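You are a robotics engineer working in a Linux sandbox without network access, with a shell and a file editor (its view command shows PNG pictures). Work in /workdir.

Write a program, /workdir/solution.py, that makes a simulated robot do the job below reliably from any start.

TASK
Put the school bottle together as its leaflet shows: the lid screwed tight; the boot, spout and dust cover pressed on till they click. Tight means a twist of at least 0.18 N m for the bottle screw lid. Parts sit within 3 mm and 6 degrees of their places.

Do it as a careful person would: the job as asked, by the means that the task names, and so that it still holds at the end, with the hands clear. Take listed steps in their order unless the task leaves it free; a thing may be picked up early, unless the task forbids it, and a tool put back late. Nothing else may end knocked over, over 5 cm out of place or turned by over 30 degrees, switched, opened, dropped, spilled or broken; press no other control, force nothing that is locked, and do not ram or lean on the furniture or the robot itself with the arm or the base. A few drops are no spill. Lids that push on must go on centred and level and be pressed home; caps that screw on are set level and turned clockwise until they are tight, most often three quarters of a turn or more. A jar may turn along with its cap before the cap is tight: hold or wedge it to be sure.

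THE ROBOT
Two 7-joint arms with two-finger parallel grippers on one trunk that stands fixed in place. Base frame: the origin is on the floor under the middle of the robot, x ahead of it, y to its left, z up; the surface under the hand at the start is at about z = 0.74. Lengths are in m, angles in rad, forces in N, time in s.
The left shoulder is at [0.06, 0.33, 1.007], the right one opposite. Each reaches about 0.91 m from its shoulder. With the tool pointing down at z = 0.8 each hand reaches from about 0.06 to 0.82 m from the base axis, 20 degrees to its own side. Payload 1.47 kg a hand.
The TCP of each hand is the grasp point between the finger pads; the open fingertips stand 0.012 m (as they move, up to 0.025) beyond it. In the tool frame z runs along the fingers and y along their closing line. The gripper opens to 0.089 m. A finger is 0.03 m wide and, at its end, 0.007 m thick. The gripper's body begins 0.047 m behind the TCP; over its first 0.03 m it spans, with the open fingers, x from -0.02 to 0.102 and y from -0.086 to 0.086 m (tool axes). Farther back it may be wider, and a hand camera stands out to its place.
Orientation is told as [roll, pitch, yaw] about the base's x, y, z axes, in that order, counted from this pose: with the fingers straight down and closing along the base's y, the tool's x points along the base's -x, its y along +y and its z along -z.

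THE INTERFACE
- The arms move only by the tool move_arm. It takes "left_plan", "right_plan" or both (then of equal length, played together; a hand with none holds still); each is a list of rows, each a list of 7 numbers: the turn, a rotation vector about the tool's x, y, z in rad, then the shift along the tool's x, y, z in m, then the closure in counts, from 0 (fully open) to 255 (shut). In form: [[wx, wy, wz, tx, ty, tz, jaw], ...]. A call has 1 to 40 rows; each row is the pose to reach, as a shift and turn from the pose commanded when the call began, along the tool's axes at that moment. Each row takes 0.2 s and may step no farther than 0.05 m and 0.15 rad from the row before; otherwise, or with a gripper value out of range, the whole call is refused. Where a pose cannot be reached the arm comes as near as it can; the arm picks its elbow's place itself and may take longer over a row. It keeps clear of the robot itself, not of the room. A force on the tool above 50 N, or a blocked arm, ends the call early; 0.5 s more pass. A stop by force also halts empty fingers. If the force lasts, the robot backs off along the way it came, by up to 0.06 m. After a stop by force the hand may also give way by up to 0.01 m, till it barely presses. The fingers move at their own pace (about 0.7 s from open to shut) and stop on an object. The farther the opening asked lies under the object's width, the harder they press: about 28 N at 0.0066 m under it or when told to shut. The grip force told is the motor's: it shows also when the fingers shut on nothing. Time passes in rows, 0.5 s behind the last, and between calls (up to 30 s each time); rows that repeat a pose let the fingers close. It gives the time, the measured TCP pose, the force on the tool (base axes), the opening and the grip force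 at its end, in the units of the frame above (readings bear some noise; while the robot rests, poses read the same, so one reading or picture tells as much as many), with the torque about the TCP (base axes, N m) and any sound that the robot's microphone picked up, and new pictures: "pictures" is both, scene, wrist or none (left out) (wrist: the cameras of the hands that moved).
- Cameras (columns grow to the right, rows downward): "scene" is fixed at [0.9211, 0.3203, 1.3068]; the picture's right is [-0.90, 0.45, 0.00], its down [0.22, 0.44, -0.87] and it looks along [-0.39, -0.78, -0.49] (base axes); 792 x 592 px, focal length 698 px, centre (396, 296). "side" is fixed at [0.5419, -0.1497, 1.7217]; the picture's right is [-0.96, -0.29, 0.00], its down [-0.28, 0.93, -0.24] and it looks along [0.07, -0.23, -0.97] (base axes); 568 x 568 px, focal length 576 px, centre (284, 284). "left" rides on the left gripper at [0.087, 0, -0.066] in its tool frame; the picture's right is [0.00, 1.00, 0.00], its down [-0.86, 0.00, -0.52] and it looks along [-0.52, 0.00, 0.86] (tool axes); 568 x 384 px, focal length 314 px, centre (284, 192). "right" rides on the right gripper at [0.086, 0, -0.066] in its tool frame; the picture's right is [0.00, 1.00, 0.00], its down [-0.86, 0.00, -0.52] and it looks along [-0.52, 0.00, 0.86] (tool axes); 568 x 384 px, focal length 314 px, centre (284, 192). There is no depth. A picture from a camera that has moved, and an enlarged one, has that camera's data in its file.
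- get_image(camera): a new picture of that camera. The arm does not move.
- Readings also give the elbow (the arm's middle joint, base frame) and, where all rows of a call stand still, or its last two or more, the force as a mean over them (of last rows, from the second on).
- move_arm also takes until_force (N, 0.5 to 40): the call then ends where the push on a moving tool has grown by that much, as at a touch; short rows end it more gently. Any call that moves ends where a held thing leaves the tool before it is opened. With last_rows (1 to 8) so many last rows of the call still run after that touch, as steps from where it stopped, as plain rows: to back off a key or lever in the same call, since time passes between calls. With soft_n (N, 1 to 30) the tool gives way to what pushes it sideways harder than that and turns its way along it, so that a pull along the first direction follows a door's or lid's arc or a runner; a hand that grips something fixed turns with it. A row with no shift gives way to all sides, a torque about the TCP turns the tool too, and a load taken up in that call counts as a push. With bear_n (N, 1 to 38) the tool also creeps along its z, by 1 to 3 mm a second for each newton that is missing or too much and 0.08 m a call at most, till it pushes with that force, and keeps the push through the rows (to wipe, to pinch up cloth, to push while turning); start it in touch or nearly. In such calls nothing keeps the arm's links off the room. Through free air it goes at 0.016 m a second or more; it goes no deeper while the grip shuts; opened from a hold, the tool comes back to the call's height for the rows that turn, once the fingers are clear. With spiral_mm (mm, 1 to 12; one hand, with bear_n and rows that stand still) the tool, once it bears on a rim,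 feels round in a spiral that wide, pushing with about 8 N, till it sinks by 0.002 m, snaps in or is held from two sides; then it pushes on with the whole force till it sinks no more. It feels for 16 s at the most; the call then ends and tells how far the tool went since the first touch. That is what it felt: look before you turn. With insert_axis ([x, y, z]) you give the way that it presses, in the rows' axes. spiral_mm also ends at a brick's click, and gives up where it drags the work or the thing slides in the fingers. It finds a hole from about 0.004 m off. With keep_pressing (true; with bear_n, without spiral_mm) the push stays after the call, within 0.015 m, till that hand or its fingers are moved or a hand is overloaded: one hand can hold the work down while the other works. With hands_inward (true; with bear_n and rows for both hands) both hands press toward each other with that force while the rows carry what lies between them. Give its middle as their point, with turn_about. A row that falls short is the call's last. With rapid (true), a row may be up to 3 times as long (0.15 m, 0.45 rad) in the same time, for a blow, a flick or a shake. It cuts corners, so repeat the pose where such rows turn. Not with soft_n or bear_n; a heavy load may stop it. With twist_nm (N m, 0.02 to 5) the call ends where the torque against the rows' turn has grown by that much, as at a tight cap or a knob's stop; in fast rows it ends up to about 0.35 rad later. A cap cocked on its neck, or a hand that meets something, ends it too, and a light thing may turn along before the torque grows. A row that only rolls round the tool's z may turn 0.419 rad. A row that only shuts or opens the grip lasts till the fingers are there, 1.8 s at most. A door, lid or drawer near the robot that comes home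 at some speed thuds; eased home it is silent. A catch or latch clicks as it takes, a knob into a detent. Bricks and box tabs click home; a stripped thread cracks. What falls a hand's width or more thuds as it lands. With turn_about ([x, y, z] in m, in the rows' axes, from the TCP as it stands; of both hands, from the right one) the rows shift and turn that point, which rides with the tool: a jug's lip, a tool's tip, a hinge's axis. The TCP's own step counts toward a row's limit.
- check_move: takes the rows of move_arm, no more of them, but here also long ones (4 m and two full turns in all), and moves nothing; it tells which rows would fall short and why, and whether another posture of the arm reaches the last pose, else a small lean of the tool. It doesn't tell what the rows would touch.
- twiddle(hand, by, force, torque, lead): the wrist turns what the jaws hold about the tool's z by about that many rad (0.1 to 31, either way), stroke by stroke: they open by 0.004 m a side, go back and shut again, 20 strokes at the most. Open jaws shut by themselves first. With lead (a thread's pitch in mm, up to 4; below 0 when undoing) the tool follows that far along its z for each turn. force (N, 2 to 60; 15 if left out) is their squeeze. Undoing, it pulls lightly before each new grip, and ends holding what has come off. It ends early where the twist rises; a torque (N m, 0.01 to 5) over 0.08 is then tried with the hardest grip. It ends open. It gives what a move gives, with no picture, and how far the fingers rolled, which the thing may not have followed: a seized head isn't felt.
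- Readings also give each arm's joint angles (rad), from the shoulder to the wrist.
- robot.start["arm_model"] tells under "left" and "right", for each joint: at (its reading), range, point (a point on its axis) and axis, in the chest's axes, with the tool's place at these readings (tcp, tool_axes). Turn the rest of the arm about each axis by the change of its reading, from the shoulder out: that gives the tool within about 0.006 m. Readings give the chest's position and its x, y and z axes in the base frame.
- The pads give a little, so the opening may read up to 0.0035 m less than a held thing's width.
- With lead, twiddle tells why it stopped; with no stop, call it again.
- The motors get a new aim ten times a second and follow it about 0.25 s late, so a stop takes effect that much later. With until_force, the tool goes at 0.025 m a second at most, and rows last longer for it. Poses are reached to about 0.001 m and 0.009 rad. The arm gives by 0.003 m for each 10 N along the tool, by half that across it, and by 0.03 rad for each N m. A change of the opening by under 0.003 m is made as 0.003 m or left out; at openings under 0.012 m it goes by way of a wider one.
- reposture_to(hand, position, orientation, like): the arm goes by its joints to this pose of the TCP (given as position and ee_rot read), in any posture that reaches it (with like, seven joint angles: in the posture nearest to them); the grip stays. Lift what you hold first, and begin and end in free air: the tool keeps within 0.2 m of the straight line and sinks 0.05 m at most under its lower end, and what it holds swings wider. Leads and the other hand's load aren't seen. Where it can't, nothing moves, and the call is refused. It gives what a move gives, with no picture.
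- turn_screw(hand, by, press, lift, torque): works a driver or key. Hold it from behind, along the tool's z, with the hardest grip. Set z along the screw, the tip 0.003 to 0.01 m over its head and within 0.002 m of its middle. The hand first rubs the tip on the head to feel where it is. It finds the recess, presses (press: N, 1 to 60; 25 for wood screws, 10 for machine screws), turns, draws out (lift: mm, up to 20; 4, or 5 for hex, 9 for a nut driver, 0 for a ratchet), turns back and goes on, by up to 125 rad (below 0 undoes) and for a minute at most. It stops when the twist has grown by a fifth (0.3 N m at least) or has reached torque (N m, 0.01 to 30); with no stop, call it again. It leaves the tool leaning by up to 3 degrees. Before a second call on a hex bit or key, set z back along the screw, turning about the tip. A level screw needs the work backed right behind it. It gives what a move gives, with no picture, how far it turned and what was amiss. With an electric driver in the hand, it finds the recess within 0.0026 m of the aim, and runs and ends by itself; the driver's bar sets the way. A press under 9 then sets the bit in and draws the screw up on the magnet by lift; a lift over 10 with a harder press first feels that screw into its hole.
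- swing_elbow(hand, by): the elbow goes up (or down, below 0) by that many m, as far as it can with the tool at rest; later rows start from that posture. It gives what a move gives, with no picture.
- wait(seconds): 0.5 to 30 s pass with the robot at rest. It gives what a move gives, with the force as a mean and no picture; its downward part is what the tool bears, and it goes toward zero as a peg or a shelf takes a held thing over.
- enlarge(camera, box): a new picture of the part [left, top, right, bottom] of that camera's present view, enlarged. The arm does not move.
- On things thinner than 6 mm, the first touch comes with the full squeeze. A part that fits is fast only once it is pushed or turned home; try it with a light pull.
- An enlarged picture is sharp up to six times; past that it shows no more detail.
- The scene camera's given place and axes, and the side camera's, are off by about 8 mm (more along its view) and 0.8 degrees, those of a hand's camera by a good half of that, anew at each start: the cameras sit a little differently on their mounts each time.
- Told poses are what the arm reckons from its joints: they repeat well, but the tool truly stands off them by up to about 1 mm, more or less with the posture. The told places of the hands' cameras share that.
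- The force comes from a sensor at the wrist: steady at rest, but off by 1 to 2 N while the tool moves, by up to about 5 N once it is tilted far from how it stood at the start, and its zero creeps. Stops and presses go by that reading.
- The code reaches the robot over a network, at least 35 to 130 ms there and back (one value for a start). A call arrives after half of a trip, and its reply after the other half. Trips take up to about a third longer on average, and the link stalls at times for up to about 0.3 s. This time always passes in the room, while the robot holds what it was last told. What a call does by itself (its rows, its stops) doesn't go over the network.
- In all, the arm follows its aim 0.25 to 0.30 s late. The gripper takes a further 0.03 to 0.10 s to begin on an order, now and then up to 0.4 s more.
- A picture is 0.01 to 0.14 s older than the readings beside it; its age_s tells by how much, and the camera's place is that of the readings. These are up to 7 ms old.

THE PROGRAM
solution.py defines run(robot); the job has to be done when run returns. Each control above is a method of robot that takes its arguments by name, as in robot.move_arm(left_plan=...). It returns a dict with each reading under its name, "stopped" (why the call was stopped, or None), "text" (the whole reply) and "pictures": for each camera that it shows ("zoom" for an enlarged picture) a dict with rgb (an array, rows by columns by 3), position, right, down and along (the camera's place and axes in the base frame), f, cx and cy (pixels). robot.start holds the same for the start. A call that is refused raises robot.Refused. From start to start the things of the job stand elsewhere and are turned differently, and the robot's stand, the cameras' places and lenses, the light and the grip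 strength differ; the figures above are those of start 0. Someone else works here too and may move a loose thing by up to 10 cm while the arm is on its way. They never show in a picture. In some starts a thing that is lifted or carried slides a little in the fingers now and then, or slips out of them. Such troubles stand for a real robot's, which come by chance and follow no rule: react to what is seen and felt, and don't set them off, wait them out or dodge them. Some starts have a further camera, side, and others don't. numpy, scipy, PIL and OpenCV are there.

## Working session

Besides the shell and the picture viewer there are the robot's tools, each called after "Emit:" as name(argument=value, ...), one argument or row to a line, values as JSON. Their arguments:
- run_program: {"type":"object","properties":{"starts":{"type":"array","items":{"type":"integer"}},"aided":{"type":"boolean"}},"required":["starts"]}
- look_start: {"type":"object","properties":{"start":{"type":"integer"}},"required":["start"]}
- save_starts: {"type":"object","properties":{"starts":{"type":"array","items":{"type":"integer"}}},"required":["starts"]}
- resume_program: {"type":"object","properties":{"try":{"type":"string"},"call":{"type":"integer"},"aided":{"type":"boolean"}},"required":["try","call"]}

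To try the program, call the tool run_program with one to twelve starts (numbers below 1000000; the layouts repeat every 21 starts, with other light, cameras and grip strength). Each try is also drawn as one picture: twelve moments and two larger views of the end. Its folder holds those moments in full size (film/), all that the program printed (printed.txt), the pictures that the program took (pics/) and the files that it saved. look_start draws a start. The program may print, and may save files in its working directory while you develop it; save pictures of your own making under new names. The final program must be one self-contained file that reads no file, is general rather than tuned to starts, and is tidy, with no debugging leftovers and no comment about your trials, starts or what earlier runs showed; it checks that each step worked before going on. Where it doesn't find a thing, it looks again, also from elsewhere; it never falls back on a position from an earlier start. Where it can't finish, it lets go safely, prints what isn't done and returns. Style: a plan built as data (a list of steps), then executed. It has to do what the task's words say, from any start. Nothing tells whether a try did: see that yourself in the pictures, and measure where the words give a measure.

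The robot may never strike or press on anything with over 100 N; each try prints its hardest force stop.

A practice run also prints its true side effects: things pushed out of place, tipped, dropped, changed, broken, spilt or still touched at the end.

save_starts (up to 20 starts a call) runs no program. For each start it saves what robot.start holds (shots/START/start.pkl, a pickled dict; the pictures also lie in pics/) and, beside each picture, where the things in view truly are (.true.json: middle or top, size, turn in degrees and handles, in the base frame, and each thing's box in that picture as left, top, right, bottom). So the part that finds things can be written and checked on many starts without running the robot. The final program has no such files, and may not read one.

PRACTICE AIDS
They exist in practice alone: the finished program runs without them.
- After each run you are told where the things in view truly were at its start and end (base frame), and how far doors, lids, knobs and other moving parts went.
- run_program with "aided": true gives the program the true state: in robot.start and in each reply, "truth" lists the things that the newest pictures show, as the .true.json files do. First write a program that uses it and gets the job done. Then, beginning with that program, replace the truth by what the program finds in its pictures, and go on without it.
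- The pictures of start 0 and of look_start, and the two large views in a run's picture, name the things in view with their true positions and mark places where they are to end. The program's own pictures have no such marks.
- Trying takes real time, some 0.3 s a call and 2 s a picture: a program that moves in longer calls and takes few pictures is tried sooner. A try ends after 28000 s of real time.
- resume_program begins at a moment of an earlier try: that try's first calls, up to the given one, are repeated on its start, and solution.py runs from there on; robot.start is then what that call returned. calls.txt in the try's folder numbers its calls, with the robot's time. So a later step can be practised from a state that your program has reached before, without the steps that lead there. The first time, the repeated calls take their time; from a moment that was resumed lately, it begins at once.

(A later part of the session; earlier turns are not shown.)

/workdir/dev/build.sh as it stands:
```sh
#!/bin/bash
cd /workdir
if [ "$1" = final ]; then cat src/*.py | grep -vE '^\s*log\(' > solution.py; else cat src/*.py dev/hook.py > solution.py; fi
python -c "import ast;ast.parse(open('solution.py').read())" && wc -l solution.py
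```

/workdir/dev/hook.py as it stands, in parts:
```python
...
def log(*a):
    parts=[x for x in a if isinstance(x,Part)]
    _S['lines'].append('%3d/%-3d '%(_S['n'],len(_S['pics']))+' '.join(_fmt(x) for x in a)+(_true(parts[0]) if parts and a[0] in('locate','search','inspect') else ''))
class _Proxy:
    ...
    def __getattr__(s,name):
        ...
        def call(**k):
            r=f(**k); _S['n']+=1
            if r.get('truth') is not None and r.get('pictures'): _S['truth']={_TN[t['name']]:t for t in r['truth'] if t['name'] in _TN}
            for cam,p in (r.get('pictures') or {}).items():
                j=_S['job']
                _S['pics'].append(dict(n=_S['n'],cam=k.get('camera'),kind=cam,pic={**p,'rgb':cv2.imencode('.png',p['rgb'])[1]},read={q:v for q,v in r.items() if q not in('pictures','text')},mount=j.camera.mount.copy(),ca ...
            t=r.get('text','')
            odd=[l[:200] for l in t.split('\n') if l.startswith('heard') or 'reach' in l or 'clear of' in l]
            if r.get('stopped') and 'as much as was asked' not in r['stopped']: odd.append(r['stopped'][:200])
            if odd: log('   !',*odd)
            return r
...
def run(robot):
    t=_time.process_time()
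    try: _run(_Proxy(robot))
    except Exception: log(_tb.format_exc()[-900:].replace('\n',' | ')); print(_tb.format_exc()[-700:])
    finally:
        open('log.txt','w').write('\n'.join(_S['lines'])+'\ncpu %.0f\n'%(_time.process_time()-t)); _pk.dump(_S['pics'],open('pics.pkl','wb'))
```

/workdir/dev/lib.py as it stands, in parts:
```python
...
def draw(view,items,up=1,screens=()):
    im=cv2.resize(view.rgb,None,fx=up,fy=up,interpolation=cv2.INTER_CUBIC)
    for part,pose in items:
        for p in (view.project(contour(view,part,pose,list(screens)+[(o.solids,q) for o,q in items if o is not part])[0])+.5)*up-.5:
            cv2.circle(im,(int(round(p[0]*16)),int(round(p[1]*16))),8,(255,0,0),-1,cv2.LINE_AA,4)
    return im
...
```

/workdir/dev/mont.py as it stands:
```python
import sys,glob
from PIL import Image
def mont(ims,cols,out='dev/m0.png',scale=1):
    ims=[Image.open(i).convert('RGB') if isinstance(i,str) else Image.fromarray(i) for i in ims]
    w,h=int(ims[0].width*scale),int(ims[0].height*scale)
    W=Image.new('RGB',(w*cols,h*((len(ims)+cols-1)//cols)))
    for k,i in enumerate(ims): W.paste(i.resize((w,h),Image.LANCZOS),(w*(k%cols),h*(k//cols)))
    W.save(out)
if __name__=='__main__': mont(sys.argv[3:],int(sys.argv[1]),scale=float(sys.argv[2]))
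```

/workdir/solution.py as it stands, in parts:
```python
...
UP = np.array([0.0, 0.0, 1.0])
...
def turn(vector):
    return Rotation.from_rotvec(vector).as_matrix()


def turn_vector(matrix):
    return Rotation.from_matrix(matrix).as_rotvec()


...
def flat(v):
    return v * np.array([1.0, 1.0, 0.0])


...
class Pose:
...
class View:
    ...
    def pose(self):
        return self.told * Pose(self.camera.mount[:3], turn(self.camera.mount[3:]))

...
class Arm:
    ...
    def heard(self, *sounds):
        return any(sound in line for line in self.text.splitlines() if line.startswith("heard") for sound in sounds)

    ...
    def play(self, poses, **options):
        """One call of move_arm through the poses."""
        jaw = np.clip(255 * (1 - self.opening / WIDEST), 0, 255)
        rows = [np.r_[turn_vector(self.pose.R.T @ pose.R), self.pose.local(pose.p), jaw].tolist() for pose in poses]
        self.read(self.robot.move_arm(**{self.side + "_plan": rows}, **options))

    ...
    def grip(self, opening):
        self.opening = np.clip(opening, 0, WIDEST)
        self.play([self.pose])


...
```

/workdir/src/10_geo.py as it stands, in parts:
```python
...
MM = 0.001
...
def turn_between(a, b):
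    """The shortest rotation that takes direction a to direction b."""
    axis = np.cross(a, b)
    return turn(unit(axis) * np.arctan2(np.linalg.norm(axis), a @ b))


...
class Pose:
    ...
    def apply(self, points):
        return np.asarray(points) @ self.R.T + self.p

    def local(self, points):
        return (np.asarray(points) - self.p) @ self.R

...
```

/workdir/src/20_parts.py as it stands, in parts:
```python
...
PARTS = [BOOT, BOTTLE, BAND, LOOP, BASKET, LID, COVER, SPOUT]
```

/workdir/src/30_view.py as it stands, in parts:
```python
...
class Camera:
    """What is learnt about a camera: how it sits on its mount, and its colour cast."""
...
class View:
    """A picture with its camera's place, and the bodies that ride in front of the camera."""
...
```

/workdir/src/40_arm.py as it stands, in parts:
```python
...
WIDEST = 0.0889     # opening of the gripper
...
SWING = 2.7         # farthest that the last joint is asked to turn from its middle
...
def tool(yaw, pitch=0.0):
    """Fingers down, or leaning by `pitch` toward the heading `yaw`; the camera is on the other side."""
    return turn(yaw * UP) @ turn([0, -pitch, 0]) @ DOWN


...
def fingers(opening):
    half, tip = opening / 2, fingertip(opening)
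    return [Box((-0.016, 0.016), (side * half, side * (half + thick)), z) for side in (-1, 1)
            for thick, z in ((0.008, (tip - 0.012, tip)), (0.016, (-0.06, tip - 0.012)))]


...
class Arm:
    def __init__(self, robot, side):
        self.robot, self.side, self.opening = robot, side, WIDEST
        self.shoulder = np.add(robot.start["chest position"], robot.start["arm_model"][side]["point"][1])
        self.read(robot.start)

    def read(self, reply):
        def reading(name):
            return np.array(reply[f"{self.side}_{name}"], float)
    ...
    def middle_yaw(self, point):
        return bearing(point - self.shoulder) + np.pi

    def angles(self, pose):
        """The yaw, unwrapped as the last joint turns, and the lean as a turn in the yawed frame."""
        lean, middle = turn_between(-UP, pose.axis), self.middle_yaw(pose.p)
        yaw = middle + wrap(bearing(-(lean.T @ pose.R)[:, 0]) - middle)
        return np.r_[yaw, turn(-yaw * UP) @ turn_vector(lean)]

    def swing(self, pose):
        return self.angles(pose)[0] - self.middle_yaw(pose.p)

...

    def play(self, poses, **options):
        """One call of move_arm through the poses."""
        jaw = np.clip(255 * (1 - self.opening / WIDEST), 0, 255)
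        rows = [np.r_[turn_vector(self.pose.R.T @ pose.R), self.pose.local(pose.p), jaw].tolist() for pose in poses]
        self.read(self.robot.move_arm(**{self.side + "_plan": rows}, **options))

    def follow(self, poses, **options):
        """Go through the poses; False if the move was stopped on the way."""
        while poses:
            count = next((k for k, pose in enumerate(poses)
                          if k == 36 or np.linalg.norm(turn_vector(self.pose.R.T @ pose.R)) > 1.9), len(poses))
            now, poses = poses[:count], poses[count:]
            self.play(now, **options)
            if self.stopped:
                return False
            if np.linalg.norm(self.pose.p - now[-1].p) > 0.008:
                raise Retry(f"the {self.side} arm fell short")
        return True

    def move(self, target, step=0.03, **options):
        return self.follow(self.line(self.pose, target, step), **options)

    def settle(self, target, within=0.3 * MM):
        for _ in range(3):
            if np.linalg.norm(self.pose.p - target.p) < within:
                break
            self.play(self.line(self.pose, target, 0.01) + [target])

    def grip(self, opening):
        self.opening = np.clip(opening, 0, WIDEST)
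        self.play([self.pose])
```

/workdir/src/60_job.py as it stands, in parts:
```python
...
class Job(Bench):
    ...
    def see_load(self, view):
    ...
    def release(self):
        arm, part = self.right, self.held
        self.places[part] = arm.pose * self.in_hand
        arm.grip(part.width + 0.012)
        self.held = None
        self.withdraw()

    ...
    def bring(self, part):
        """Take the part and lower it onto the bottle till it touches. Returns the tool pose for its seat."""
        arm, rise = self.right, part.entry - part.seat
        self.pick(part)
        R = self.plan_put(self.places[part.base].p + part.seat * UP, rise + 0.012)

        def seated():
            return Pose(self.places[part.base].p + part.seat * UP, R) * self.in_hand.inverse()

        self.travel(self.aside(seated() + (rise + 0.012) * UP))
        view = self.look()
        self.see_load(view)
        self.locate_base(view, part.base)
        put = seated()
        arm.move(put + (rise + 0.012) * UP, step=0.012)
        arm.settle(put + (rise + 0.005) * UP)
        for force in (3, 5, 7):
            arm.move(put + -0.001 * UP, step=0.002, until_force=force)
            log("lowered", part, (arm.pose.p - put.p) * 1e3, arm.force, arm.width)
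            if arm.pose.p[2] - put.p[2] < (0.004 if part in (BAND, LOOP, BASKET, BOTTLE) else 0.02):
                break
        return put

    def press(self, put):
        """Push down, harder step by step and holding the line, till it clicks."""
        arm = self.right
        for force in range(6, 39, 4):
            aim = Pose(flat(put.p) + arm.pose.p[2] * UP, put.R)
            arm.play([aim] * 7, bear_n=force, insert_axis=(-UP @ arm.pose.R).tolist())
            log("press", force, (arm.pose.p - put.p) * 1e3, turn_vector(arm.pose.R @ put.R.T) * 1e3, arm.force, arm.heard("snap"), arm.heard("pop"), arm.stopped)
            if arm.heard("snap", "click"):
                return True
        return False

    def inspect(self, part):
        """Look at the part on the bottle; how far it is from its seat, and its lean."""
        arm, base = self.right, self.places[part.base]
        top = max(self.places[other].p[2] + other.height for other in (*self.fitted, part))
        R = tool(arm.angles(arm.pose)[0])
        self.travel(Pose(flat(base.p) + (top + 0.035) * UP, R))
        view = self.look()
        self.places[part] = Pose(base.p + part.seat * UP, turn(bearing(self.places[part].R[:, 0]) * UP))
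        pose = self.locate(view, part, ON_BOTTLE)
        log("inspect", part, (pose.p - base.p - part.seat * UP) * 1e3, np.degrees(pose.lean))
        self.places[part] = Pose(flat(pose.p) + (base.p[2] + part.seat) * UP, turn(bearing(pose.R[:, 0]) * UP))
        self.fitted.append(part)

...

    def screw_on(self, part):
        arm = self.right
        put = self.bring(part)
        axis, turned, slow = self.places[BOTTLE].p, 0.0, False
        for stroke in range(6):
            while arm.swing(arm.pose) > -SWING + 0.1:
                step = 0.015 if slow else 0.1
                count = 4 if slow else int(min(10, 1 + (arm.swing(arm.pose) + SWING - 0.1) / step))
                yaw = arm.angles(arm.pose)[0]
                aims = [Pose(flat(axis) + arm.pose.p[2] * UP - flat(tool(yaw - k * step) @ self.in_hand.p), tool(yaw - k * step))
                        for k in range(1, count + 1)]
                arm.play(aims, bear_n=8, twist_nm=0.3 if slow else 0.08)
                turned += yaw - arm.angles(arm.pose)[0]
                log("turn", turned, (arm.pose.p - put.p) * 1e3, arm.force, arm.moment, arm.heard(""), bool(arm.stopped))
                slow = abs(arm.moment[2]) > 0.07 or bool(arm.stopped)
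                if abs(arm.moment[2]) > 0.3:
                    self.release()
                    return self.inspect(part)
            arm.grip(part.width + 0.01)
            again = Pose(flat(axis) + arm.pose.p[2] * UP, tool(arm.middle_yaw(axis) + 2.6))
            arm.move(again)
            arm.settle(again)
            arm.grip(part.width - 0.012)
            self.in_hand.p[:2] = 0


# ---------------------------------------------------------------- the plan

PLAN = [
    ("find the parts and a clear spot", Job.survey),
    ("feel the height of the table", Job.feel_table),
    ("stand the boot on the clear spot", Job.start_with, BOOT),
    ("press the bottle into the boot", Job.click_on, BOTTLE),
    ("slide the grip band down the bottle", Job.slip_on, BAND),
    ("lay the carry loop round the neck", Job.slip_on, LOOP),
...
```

Emit:
resume_program(
  try="015_start4",
  call=97,
)

```text
start 4: the program ran to its end; ended at 157 s after 5 calls; force stops 0; side effects: none; picture: runs/016_start4/film.png
truly, at the start (base frame, m): bottle boot middle [0.638, -0.386, 0.755], turned -122.0 degrees; grip band middle [0.558, -0.552, 0.751], turned -66.0 degrees; carry loop middle [0.452, -0.471, 0.744], turned -145.0 degrees; fruit basket insert middle [0.698, -0.271, 0.771], turned -61.0 degrees; school bottle middle [0.747, -0.152, 0.813], turned -116.0 degrees; bottle screw lid middle [0.552, -0.434, 0.755], turned -120.0 degrees; drinking spout middle [0.514, -0.258, 0.752], turned -111.0 degrees; dust cover middle [0.583, -0.27, 0.757], turned -129.0 degrees; green felt marker middle [0.302, -0.588, 0.748], turned -41.0 degrees; pink felt marker middle [0.338, -0.624, 0.748], turned -48.0 degrees; red felt marker middle [0.382, -0.669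, 0.748], turned -43.0 degrees; blue felt marker middle [0.419, -0.705, 0.748], turned -49.0 degrees; yellow marker cap middle [0.238, -0.692, 0.759], turned -45.0 degrees; purple marker cap middle [0.194, -0.648, 0.759], turned -45.0 degrees; pink marker cap middle [0.198, -0.731, 0.759], turned -45.0 degrees; red marker cap middle [0.154, -0.687, 0.759], turned -45.0 degrees
truly, at the end (base frame, m): bottle boot middle [0.641, -0.18, 0.755], turned -87.0 degrees; grip band middle [0.558, -0.552, 0.751], turned -66.0 degrees; carry loop middle [0.452, -0.471, 0.744], turned -145.0 degrees; fruit basket insert middle [0.698, -0.271, 0.771], turned -61.0 degrees; school bottle middle [0.641, -0.18, 0.818], turned -114.0 degrees; bottle screw lid middle [0.552, -0.434, 0.755], turned -120.0 degrees; drinking spout middle [0.514, -0.258, 0.752], turned -111.0 degrees; dust cover middle [0.583, -0.27, 0.757], turned -129.0 degrees; packed supply bin middle [0.673, 0.43, 0.906], turned -51.0 degrees; backpack middle [0.632, 0.379, 0.796], turned 135.0 degrees
start 150.2 [0.6399, -0.1808, 0.8953] [-0.004, -0.152, 0.995] [-4.8, 0.1, 30.0] 0.0373 ["right joints allow a turn about the tool's z of: [0.698, -6.109]", 'heard: snap']
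still 151.4 [0.6401, -0.1808, 0.8953] [-0.004, -0.152, 0.995] [-4.6, 0.1, 29.9] 0.0373 ["right joints allow a turn about the tool's z of: [0.698, -6.109]"]
open 153.3 [0.6402, -0.1808, 0.8953] [-0.004, -0.15, 0.995] [-0.6, -0.3, 0.3] 0.05 ["right joints allow a turn about the tool's z of: [0.698, -6.109]"]
up30 154.5 [0.6332, -0.1885, 0.9026] [0.01, -0.132, 0.993] [-0.4, -0.3, 0.2] 0.05 ["right joints allow a turn about the tool's z of: [0.698, -6.109]"]
still 155.8 [0.6332, -0.1884, 0.9024] [0.01, -0.132, 0.993] [-0.4, -0.3, 0.2] 0.05 ["right joints allow a turn about the tool's z of: [0.698, -6.109]"]
up30 157.2 [0.6308, -0.1917, 0.9322] [0.01, -0.132, 0.993] [-0.6, -0.3, 0.1] 0.05 ["right joints allow a turn about the tool's z of: [0.698, -6.109]"]
['stopped', 'text', 'time_s', 'left_position', 'left_ee_rot', 'left_wrist_force', 'left_mean force', 'left_moment', 'left_gripper_width', 'left_gripper_force', 'left_joint angles', 'left_elbow', 'right_position', 'right_ee_rot', 'right_wrist_force', 'right_mean force', 'right_moment', 'right_gripper_width', 'right_gripper_force', 'right_joint angles', 'right_elbow', "right joints allow a turn about the tool's z of", 'chest position', 'chest axes', 'heard', 'pictures', 'arm_model']
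```

```bash
cd /workdir; cat src/*.py > solution.py; cat >> solution.py <<'E'
def run(robot):
    np.set_printoptions(precision=1,suppress=True)
    A=Arm(robot,'right'); A.opening=.0254; P0=A.pose; tot=np.zeros(6)
    def sh(t): print(t,(A.pose.p-P0.p)*1e3,turn_vector(A.pose.R@P0.R.T)*1e3,A.force,'cmd',tot*1e3,A.heard('snap'),A.stopped)
    def step(d,n=3):
        nonlocal tot
        tot=tot+d; A.play([Pose(A.pose.p+d[:3]*min(1,k/n),turn(d[3:]*min(1,k/n))@A.pose.R) for k in range(1,n+2)])
    for k in range(14):
        step(np.r_[flat(P0.p-A.pose.p)-0.002*UP,turn_vector(P0.R@A.pose.R.T)*.7]); sh('press')
        if A.heard('snap') or A.force[2]>36: break
    step(np.r_[-tot[:2],A.pose.p[2]-P0.p[2]-tot[2]+.0005,-tot[3:]],6); sh('unload')
    A.grip(.05); sh('open')
    step(np.r_[0,0,.03,0,0,0]); sh('up30')
E
```

```text
(no output)
```

Emit:
resume_program(
  try="015_start4",
  call=90,
)

```text
start 4: the program ran to its end; ended at 158 s after 15 calls; force stops 0; side effects: none; picture: runs/017_start4/film.png
truly, at the start (base frame, m): bottle boot middle [0.638, -0.386, 0.755], turned -122.0 degrees; grip band middle [0.558, -0.552, 0.751], turned -66.0 degrees; carry loop middle [0.452, -0.471, 0.744], turned -145.0 degrees; fruit basket insert middle [0.698, -0.271, 0.771], turned -61.0 degrees; school bottle middle [0.747, -0.152, 0.813], turned -116.0 degrees; bottle screw lid middle [0.552, -0.434, 0.755], turned -120.0 degrees; drinking spout middle [0.514, -0.258, 0.752], turned -111.0 degrees; dust cover middle [0.583, -0.27, 0.757], turned -129.0 degrees; green felt marker middle [0.302, -0.588, 0.748], turned -41.0 degrees; pink felt marker middle [0.338, -0.624, 0.748], turned -48.0 degrees; red felt marker middle [0.382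, -0.669, 0.748], turned -43.0 degrees; blue felt marker middle [0.419, -0.705, 0.748], turned -49.0 degrees; yellow marker cap middle [0.238, -0.692, 0.759], turned -45.0 degrees; purple marker cap middle [0.194, -0.648, 0.759], turned -45.0 degrees; pink marker cap middle [0.198, -0.731, 0.759], turned -45.0 degrees; red marker cap middle [0.154, -0.687, 0.759], turned -45.0 degrees
truly, at the end (base frame, m): bottle boot middle [0.64, -0.18, 0.755], turned -87.0 degrees; grip band middle [0.558, -0.552, 0.751], turned -66.0 degrees; carry loop middle [0.452, -0.471, 0.744], turned -145.0 degrees; fruit basket insert middle [0.698, -0.271, 0.771], turned -61.0 degrees; school bottle middle [0.64, -0.18, 0.818], turned -114.0 degrees; bottle screw lid middle [0.552, -0.434, 0.755], turned -120.0 degrees; drinking spout middle [0.514, -0.258, 0.752], turned -111.0 degrees; dust cover middle [0.583, -0.27, 0.757], turned -129.0 degrees; packed supply bin middle [0.673, 0.43, 0.906], turned -51.0 degrees; backpack middle [0.632, 0.379, 0.796], turned 135.0 degrees
press [ 0.3  0.2 -0.1] [-1.4 -0.3  0.8] [-1.3 -0.3  3.6] cmd [ 0.  0. -2.  0.  0.  0.] False None
press [ 0.1  0.  -0.1] [-0.2 -2.2  0.7] [-1.4  0.   6.1] cmd [-0.3 -0.2 -4.   1.   0.2 -0.6] False None
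press [ 0.7  0.6 -0.2] [ 0.8 -0.5  1. ] [-2.3 -0.3  9.2] cmd [-0.4 -0.2 -6.   1.1  1.7 -1.1] False None
press [ 0.3  0.6 -0.2] [ 1.2 -5.5  0.4] [-1.8 -0.2 11.4] cmd [-1.1 -0.8 -8.   0.5  2.1 -1.8] False None
press [ 0.4  0.6 -0.2] [-0.5 -4.4 -6.6] [-1.7  0.4 13.6] cmd [ -1.4  -1.4 -10.   -0.3   6.   -2. ] False None
press [ 1.   0.1 -0.4] [ 3.9 -1.3  2.2] [-1.4 -0.2 15.6] cmd [ -1.8  -2.  -12.    0.    9.    2.6] False None
press [ 1.   0.6 -0.5] [ 0.6 -2.7  0.7] [-2.   0.  18.7] cmd [ -2.8  -2.1 -14.   -2.7  10.    1.1] False None
press [ 0.6  0.1 -0.5] [ 1.2 -5.5  0.4] [-1.4  0.7 19.5] cmd [ -3.8  -2.7 -16.   -3.1  11.9   0.6] False None
press [ 0.2 -0.4 -0.7] [ 0.7 -9.9  0.8] [-1.   0.3 21.8] cmd [ -4.4  -2.8 -18.   -3.9  15.8   0.3] False None
press [ 0.4  0.2 -3. ] [-3.  -2.8  0.4] [-0.9  0.1 21.9] cmd [ -4.6  -2.4 -20.   -4.4  22.7  -0.2] False None
press [ 0.4 -0.1 -3. ] [-1.1 -1.7  2.7] [-1.3  0.2 24.1] cmd [ -5.   -2.6 -22.   -2.4  24.6  -0.5] False None
press [-0.1  0.3 -3.9] [-3.  -2.8 -3.6] [-1.4  0.5 25.5] cmd [ -5.4  -2.5 -24.   -1.6  25.8  -2.4] True None
unload [ 0.2  0.2 -3.8] [-1.9 -1.1 -1.3] [-0.5 -0.3  0.5] cmd [ 0.   0.  -3.4  0.   0.   0. ] False None
open [ 0.2  0.2 -3.8] [-1.9 -1.1 -1.3] [-0.5 -0.3  0.3] cmd [ 0.   0.  -3.4  0.   0.   0. ] False None
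up30 [-0.3  0.4 26.2] [-1.9 -1.1 -1.3] [-0.4 -0.2  0. ] cmd [ 0.   0.  26.6  0.   0.   0. ] False None
```

```bash
cd /workdir; python - <<'E'
s=open('src/40_arm.py').read()
s=s.replace('''        self.read(robot.start)

''','''        self.read(robot.start)
        self.aim = self.pose

''',1)
a=s.index('    def play('); b=s.index('    def follow(')
s=s[:a]+'''    def play(self, poses, loaded=False, **options):
        """One call of move_arm through the poses. Under load they are aims, which the tool stands off."""
        origin, jaw = self.aim if loaded else self.pose, np.clip(255 * (1 - self.opening / WIDEST), 0, 255)
        rows = [np.r_[turn_vector(origin.R.T @ pose.R), origin.local(pose.p), jaw].tolist() for pose in poses]
        self.read(self.robot.move_arm(**{self.side + "_plan": rows}, **options))
        self.aim = self.pose if self.stopped else poses[-1]

'''+s[b:]
s=s.replace('''    def grip(self''','''    def push(self, line, depth):
        """Aim deeper by `depth`, and undo what the load has bent the tool off the upright line through `line`."""
        aim = Pose(self.aim.p + flat(line.p - self.pose.p) - depth * UP,
                   turn(0.7 * turn_vector(line.R @ self.pose.R.T)) @ self.aim.R)
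        self.play(self.line(self.aim, aim, 1.2 * MM) + [aim], loaded=True)

    def relax(self):
        """Take the load off where the tool stands."""
        self.play(self.line(self.aim, self.pose, 4 * MM) + [self.pose], loaded=True)

    def grip(self''')
open('src/40_arm.py','w').write(s)
s=open('src/60_job.py').read()
a=s.index('    def press('); b=s.index('    def inspect(')
s=s[:a]+'''    def press(self, put):
        """Push down, harder step by step, till it clicks."""
        arm, clicked = self.right, False
        for _ in range(25):
            arm.push(put, 2.5 * MM)
            clicked = arm.heard("snap", "click")
            log("press", (arm.pose.p - put.p) * 1e3, turn_vector(arm.pose.R @ put.R.T) * 1e3, arm.force)
            if clicked or arm.stopped or arm.force[2] > 39:
                break
        arm.relax()
        return clicked

'''+s[b:]
a=s.index('    def screw_on('); b=s.index('# ---------------------------------------------------------------- the plan')
s=s[:a]+'''    def screw_on(self, part):
        arm = self.right
        put = self.bring(part)
        turned, slow = 0.0, False
        line = put
        for stroke in range(6):
            axis = line.apply(self.in_hand.p)
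            while stroke == 0 and arm.force[2] < 7:
                arm.push(line, 2 * MM)
            while arm.swing(arm.pose) > -SWING + 0.1:
                slow = arm.pose.p[2] - put.p[2] < 0.8 * MM or abs(arm.moment[2]) > 0.06
                angle = 0.04 if abs(arm.moment[2]) > 0.06 else 0.15 if slow else min(0.8, arm.swing(arm.pose) + SWING)
                start, yaw = arm.aim + flat(line.p - arm.pose.p), arm.angles(arm.pose)[0]
                line = line.turned(turn(-angle * UP), axis)
                count = int(np.ceil(angle / 0.1))
                arm.play([Pose(start.p - 0.35 * MM * a * UP, turn_between(start.axis, start.axis) @ start.R @ turn(a * UP)) for a in np.linspace(0, angle, count + 1)[1:]], loaded=True)
                turned += angle
                log("turn", turned, (arm.pose.p - put.p) * 1e3, arm.force, arm.moment, self.left.moment, bool(arm.stopped))
                if abs(arm.moment[2]) > 0.33 or turned > 19:
                    arm.relax()
                    log("relaxed", arm.force, arm.moment)
                    self.release()
                    return self.inspect(part)
            arm.relax()
            arm.grip(part.width + 0.01)
            line = Pose(flat(axis) + arm.pose.p[2] * UP, tool(arm.middle_yaw(axis) + 2.6))
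            arm.move(line)
            arm.settle(line)
            arm.grip(part.width - 0.012)
            log("regrip", arm.width, arm.force, arm.moment)
            self.in_hand.p[:2] = 0


'''+s[b:]
s=s.replace("turn_between(start.axis, start.axis) @ ","")
s=s.replace('''        self.see_load(view)
''','''        self.in_hand.p[1] += (self.see_load(view).p - self.in_hand.p)[1]
''')
open('src/60_job.py','w').write(s)
s=open('dev/hook.py').read()
s=s.replace("print(_tb.format_exc()[-700:])","print(_tb.format_exc()[-500:])")
open('dev/hook.py','w').write(s)
E
dev/build.sh
```

```text
1211 solution.py
```

Emit:
run_program(
  starts=[4],
  aided=true,
)

```text
start 4: the program ran to its end; ended at 133 s after 90 calls; force stops 0; side effects: kid bottle is still touched; picture: runs/018_start4/film.png
truly, at the start (base frame, m): bottle boot middle [0.638, -0.386, 0.755], turned -122.0 degrees; grip band middle [0.558, -0.552, 0.751], turned -66.0 degrees; carry loop middle [0.452, -0.471, 0.744], turned -145.0 degrees; fruit basket insert middle [0.698, -0.271, 0.771], turned -61.0 degrees; school bottle middle [0.747, -0.152, 0.813], turned -116.0 degrees; bottle screw lid middle [0.552, -0.434, 0.755], turned -120.0 degrees; drinking spout middle [0.514, -0.258, 0.752], turned -111.0 degrees; dust cover middle [0.583, -0.27, 0.757], turned -129.0 degrees; green felt marker middle [0.302, -0.588, 0.748], turned -41.0 degrees; pink felt marker middle [0.338, -0.624, 0.748], turned -48.0 degrees; red felt marker middle [0.382, -0.669, 0.748], turned -43.0 degrees; blue felt marker middle [0.419, -0.705, 0.748], turned -49.0 degrees; yellow marker cap middle [0.238, -0.692, 0.759], turned -45.0 degrees; purple marker cap middle [0.194, -0.648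, 0.759], turned -45.0 degrees; pink marker cap middle [0.198, -0.731, 0.759], turned -45.0 degrees; red marker cap middle [0.154, -0.687, 0.759], turned -45.0 degrees
truly, at the end (base frame, m): bottle boot middle [0.641, -0.18, 0.755], turned -88.0 degrees; grip band middle [0.558, -0.552, 0.751], turned -66.0 degrees; carry loop middle [0.452, -0.471, 0.744], turned -145.0 degrees; fruit basket insert middle [0.698, -0.271, 0.771], turned -61.0 degrees; school bottle middle [0.664, -0.142, 0.855], turned -116.0 degrees; bottle screw lid middle [0.552, -0.434, 0.755], turned -120.0 degrees; drinking spout middle [0.514, -0.258, 0.752], turned -111.0 degrees; dust cover middle [0.583, -0.27, 0.757], turned -129.0 degrees; packed supply bin middle [0.673, 0.43, 0.906], turned -51.0 degrees; backpack middle [0.632, 0.379, 0.796], turned 135.0 degrees
 "solution.py", line 1083, in click_on
    self.press(self.bring(part))
               ~~~~~~~~~~^^^^^^
  File "solution.py", line 1041, in bring
    self.locate_base(view, part.base)
    ~~~~~~~~~~~~~~~~^^^^^^^^^^^^^^^^^
  File "solution.py", line 1024, in locate_base
    shift = self.locate(view, base).p - before.p
            ~~~~~~~~~~~^^^^^^^^^^^^
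  File "solution.py", line 729, in locate
    raise Retry(f"the {part.name} is not where it was")
<run_path>.Retry: the boot is not where it was
```

```bash
cd /workdir; sed -n '/slide the grip/,$p' $(ls -d runs/* | tail -1)/log.txt | cut -c1-230
```

```text
(no output)
```

```bash
cd /workdir; tail -12 runs/018_start4/log.txt | cut -c1-200
cat >> dev/lib.py <<'E'
PN={p.name:p for p in PARTS}
def load(run):
    import os
    d=sorted(glob.glob('/workdir/runs/%s*'%run))[-1]; out=[None]
    for e in pickle.load(open(d+'/pics.pkl','rb')):
        C=Camera(e['cam']); C.mount=e['mount']; C.cast=e['cast']
        v=View({**e['pic'],'rgb':cv2.imdecode(e['pic']['rgb'],1)},C); v.e=e; v.places={PN[k]:Pose(*q) for k,q in e['places'].items()}
        if 'hand' in e:
            v.hand=v.told*Pose(*e['hfc']); v.screens=[(fingers(e['width']),v.hand)]
            if e['held']: v.places[PN[e['held'][0]]]=v.hand*Pose(*e['held'][1:])
        out.append(v)
    return out
def show(run,ks,cols=3,scale=1):
    V=load(run); mont([draw(V[k],list(V[k].places.items())) for k in ks],cols,scale=scale)
E
sed -i "s/mount=j.camera.mount.copy()/hand=1,width=j.right.width,hfc=(j.hand_from_camera.p,j.hand_from_camera.R),mount=j.camera.mount.copy()/" dev/hook.py
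cd dev; python -c "
from lib import *
import os; os.chdir('..'); show('018',[23,24,25])"
```

```text
 65/16  mount [1.7 -0.6 -4.9 -10.0 6.9 -7.6]
 65/16  locate boot [640.6 -180.2 739.6] lean 0.3 0 0 T[641 -180 740] tilt 0
 65/16  == press the bottle into the boot
 65/16  grasp bottle -2.40 [-0.00 -0.15 0.00] 0.17
 71/18  locate bottle [746.5 -151.1 739.9] 0.91 0.73 T[747 -152 740] tilt 0
 76/20  locate bottle [746.6 -151.1 739.9] 0.86 0.75 T[747 -152 740] tilt 0
 79/20  closed bottle 0.0373 27.40 [-0.50 -0.20 0.20]
 82/22  load bottle [-0.46 -0.31 0.16] [-0.07 -0.33 0.01] 0.93
 89/24  load bottle [-0.35 -0.33 0.05] [-0.07 -0.35 0.01] 0.97
 90/25  locate boot [638.9 -180.9 739.6] lean 0.3 0.90 0.27 T[641 -180 740] tilt 0
 90/25  Traceback (most recent call last): |   File "solution.py", line 1208, in run |     try: _run(_Proxy(robot)) |          ~~~~^^^^^^^^^^^^^^^ |   File "solution.py
cpu 26
```

View /workdir/dev/m0.png

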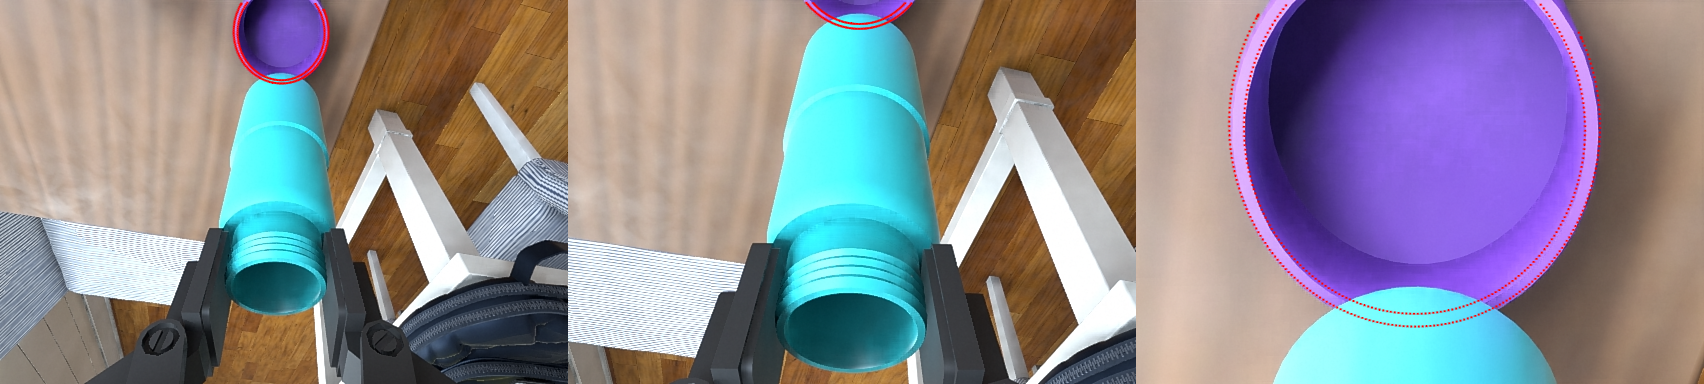

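```bash
cd /workdir; wc -l src/*.py dev/*.py; cat src/10_geo.py src/20_parts.py
```

```text
  179 src/10_geo.py
   72 src/20_parts.py
  292 src/30_view.py
  135 src/40_arm.py
  135 src/50_bench.py
  352 src/60_job.py
   31 dev/base.py
   76 dev/dims.py
   52 dev/geo0.py
   46 dev/hook.py
   35 dev/kin.py
   25 dev/lay.py
   37 dev/lib.py
    9 dev/mont.py
   17 dev/sum.py
   11 dev/t1.py
   32 dev/t2.py
   19 dev/t3.py
   18 dev/t4.py
   19 dev/x1.py
   33 dev/x2.py
   33 dev/x3.py
   45 dev/x4.py
   24 dev/x5.py
   10 dev/x6.py
   12 dev/x7.py
 1749 total
import itertools
from dataclasses import dataclass
from functools import cached_property

import cv2
import numpy as np
from scipy.ndimage import map_coordinates
from scipy.spatial.transform import Rotation

MM = 0.001
UP = np.array([0.0, 0.0, 1.0])


# ---------------------------------------------------------------- geometry

def unit(v):
    return v / np.maximum(np.linalg.norm(v, axis=-1, keepdims=True), 1e-12)


def turn(vector):
    return Rotation.from_rotvec(vector).as_matrix()


def turn_vector(matrix):
    return Rotation.from_matrix(matrix).as_rotvec()


def turn_between(a, b):
    """The shortest rotation that takes direction a to direction b."""
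    axis = np.cross(a, b)
    return turn(unit(axis) * np.arctan2(np.linalg.norm(axis), a @ b))


def heading(angle):
    return np.array([np.cos(angle), np.sin(angle), 0.0])


def bearing(v):
    return np.arctan2(v[1], v[0])


def flat(v):
    return v * np.array([1.0, 1.0, 0.0])


def ramp(x, low, high):
    return np.clip((x - low) / (high - low), 0, 1)


def wrap(angle):
    return (angle + np.pi) % (2 * np.pi) - np.pi


class Pose:
    def __init__(self, p=(0, 0, 0), R=np.eye(3)):
        self.p, self.R = np.array(p, float), np.array(R, float)

    def __mul__(self, other):
        return Pose(self.p + self.R @ other.p, self.R @ other.R)

    def __add__(self, shift):
        return Pose(self.p + shift, self.R)

    def inverse(self):
        return Pose(-self.R.T @ self.p, self.R.T)

    def apply(self, points):
        return np.asarray(points) @ self.R.T + self.p

    def local(self, points):
        return (np.asarray(points) - self.p) @ self.R

    def turned(self, rotation, centre):
        return Pose(centre + rotation @ (self.p - centre), rotation @ self.R)

    @property
    def axis(self):
        return self.R[:, 2]

    @property
    def lean(self):
        return np.arccos(np.clip(self.R[2, 2], -1, 1))


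class Lathe:
    """A solid of revolution, from its (radius, height) outline in mm."""

    def __init__(self, outline, creases=(), offset=0.0):
        self.outline = np.array(outline, float) * MM
        self.creases = creases
        self.centre = np.array([offset * MM, 0.0, 0.0])
        radius, height = self.outline.max(0)
        self.bounds = Box((-radius - MM, radius + MM), (-radius - MM, radius + MM), (-MM, height + MM))

    def hit(self, eye, rays):
        """The multiple of each ray at which it first meets the solid."""
        o = eye - self.centre
        result = self.bounds.hit(o, rays)
        near = np.isfinite(result)
        if not near.any():
            return result
        rays = rays[near]
        a, step = self.outline[:-1], np.diff(self.outline, axis=0)
        nr, nz = step[:, 1], -step[:, 0]
        dx, dy, dz = rays[:, :1], rays[:, 1:2], rays[:, 2:]
        e = nr * a[:, 0] + nz * (a[:, 1] - o[2])
        qa = nr ** 2 * (dx ** 2 + dy ** 2) - (nz * dz) ** 2
        qb = nr ** 2 * (o[0] * dx + o[1] * dy) + e * nz * dz
        qc = nr ** 2 * (o[0] ** 2 + o[1] ** 2) - e ** 2
        level = np.abs(nr) < 1e-9
        first = np.full(len(rays), np.inf)
        with np.errstate(all="ignore"):
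            root = np.sqrt(qb * qb - qa * qc)
            for sign in (-1, 1):
                t = np.where(level, (a[:, 1] - o[2]) / dz, (-qb + sign * root) / qa)
                s = np.where(level, (a[:, 0] - np.hypot(o[0] + t * dx, o[1] + t * dy)) / nz,
                             (o[2] + t * dz - a[:, 1]) / nr)
                first = np.minimum(first, np.where((s >= 0) & (s <= 1) & (t > 0), t, np.inf).min(1))
        result[near] = first
        return result

    def lines(self, eye, spacing):
        """Points, tangents and crease flags of the lines that can show as edges."""
        o = eye - self.centre
        found = []
        for k, ((r, z), (dr, dz)) in enumerate(zip(self.outline, np.diff(self.outline, axis=0))):
            if r > 0:
                angles = np.linspace(0, 2 * np.pi, max(12, int(2 * np.pi * r / spacing)), endpoint=False)
                c, s, one = np.cos(angles), np.sin(angles), np.ones_like(angles)
                found.append(np.c_[r * c, r * s, z * one, -s, c, 0 * one, one * (k in self.creases)])
            if abs(dz) > 1e-9:
                graze = (dz * r - dr * (z - o[2])) / (dz * max(np.hypot(o[0], o[1]), 1e-9))
                count = int(np.hypot(dr, dz) / spacing)
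                for sign in (-1, 1) if abs(graze) < 1 and count else ():
                    out = heading(bearing(o) + sign * np.arccos(graze))
                    along = dr * out + dz * UP
                    points = r * out + z * UP + (np.arange(count)[:, None] + 0.5) / count * along
                    found.append(np.c_[points, np.tile(along, (count, 1)), np.zeros(count)])
        found = np.vstack(found)
        return found[:, :3] + self.centre, found[:, 3:6], found[:, 6] > 0

    def surface(self, spacing):
        points = []
        for a, b in zip(self.outline, self.outline[1:]):
            for r, z in np.linspace(a, b, 1 + int(np.linalg.norm(b - a) / spacing), endpoint=False):
                angles = np.linspace(0, 2 * np.pi, max(1, int(2 * np.pi * r / spacing)), endpoint=False)
                points.append(np.c_[r * np.cos(angles), r * np.sin(angles), np.full(len(angles), z)])
        return np.vstack(points) + self.centre


class Box:
    def __init__(self, x, y, z):
        self.low, self.high = np.sort(np.array([x, y, z], float), axis=1).T

    def hit(self, eye, rays):
        with np.errstate(all="ignore"):
            a, b = (self.low - eye) / rays, (self.high - eye) / rays
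        enter, leave = np.minimum(a, b).max(1), np.maximum(a, b).min(1)
        return np.where((enter < leave) & (enter > 0), enter, np.inf)

    def distance(self, points):
        gap = np.maximum(self.low - points, points - self.high)
        return np.linalg.norm(np.maximum(gap, 0), axis=-1) + np.minimum(gap.max(-1), 0)

    def surface(self, spacing):
        ticks = [np.linspace(a, b, 2 + int((b - a) / spacing)) for a, b in zip(self.low, self.high)]
        points = np.array(list(itertools.product(*ticks)))
        return points[self.distance(points) > -1e-9]


def first_hit(bodies, eye, rays):
    """The multiple of each ray at which it first meets one of the (solids, pose) bodies."""
    first = np.full(len(rays), np.inf)
    for solids, pose in bodies:
        for solid in solids:
            first = np.minimum(first, solid.hit(pose.local(eye), rays @ pose.R))
    return first


# ---------------------------------------------------------------- the parts

@dataclass(eq=False)
class Part:
    """A part of the bottle. Its frame has z along its axis and the origin in the middle of its foot."""
    name: str
    solids: list
    hue: float      # degrees; None for white
    width: float    # where the fingers take it
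    tip: float      # height of the fingertips over its foot
    base: "Part"    # what it goes on
    entry: float    # height of its foot over the base's foot where it could first touch
    seat: float     # the same once it is home

    def __post_init__(self):
        self.cloud = np.vstack([solid.surface(4 * MM) for solid in self.solids])
        self.height = self.cloud[:, 2].max()
        self.middle = self.height / 2 * UP
        self.radius = self.solids[0].outline[:, 0].max()
        self.size = np.linalg.norm(self.cloud - self.middle, axis=1).max()

    def resting(self, lean, spin, place):
        """The pose that touches the level of `place` with its middle over it."""
        R = turn(spin * UP) @ turn([0, lean, 0])
        return Pose(place - flat(R @ self.middle) - (self.cloud @ R[2]).min() * UP, R)

    @cached_property
    def leans(self):
        """The leans at which the part can rest on a table, upright first."""
        if len(self.solids) > 1:
            return [0.0]
        leans = np.radians(np.arange(181))
        lift = np.array([self.resting(lean, 0, np.zeros(3)).apply(self.cloud.mean(0))[2] for lean in leans])
        return [leans[k] for k in range(181) if lift[k] <= lift[max(0, k - 5):k + 6].min()]


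def ring(inner, outer, height, bevel, **more):
    return Lathe([(inner + bevel, 0), (outer - bevel, 0), (outer, bevel), (outer, height - bevel),
                  (outer - bevel, height), (inner + bevel, height), (inner, height - bevel),
                  (inner, bevel), (inner + bevel, 0)], **more)


BOOT = Part("boot",
            [Lathe([(0, 0), (29.4, 0), (31, 1.9), (30.9, 29.5), (30.4, 29.9), (28.4, 29.9), (27.3, 29.3),
                    (27.3, 4), (0, 4)], creases=(5,))],
            hue=272, width=0.062, tip=0.005, base=None, entry=0.0, seat=0.0)
BOTTLE = Part("bottle",
              [Lathe([(0, 0), (25, 0), (27, 3.2), (27, 70.3), (25, 70.3), (24.9, 120.5), (20.8, 125.9),
                      (16.6, 125.9), (16.6, 135.2), (18.7, 136), (18.7, 146), (18, 147), (16.1, 147),
                      (16.1, 120), (0, 120)], creases=(12,))],
              hue=184, width=0.0374, tip=0.128, base=BOOT, entry=0.030, seat=0.004)
BAND = Part("grip band", [ring(25.4, 29.3, 21.8, 0.8)],
            hue=56, width=0.0586, tip=0.012, base=BOTTLE, entry=0.147, seat=0.0703)
LOOP = Part("carry loop", [ring(19.4, 24.5, 7.6, 0.6), ring(10, 14.5, 7.6, 0.6, offset=34)],
            hue=33, width=0.049, tip=0.002, base=BOTTLE, entry=0.147, seat=0.1259)
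BASKET = Part("fruit basket",
              [Lathe([(0, 0), (12.7, 0), (14.46, 2.1), (14.46, 59.4), (18.4, 59.4), (18.4, 62.5), (11.4, 62.5),
                      (11.4, 2), (0, 2)], creases=(6,))],
              hue=132, width=0.0368, tip=0.057, base=BOTTLE, entry=0.147, seat=0.0876)
LID = Part("lid",
           [Lathe([(0, 0), (23.5, 0), (23.9, 0.5), (23.9, 15.8), (23, 16.6), (14.8, 16.6), (14.8, 21), (14, 21.9),
                   (7.9, 21.9), (7.9, 28.4), (7, 29.3), (4.9, 29.3), (4.9, 15), (0, 15)], creases=(11,))],
           hue=216, width=0.0478, tip=0.004, base=BOTTLE, entry=0.150, seat=0.136)
SPOUT = Part("spout",
             [Lathe([(0, 0), (12, 0), (12, 10.6), (7.5, 14.2), (7.5, 21.6), (6.6, 23), (2.9, 23), (2.9, 10),
                     (0, 10)], creases=(6,))],
             hue=None, width=0.024, tip=0.003, base=LID, entry=0.0293, seat=0.022)
COVER = Part("dust cover", [Lathe([(0, 0), (18.7, 0), (18.56, 27.4), (17.2, 31.2), (0, 33)])],
             hue=322, width=0.0374, tip=0.012, base=LID, entry=0.045, seat=0.017)
PARTS = [BOOT, BOTTLE, BAND, LOOP, BASKET, LID, COVER, SPOUT]
```

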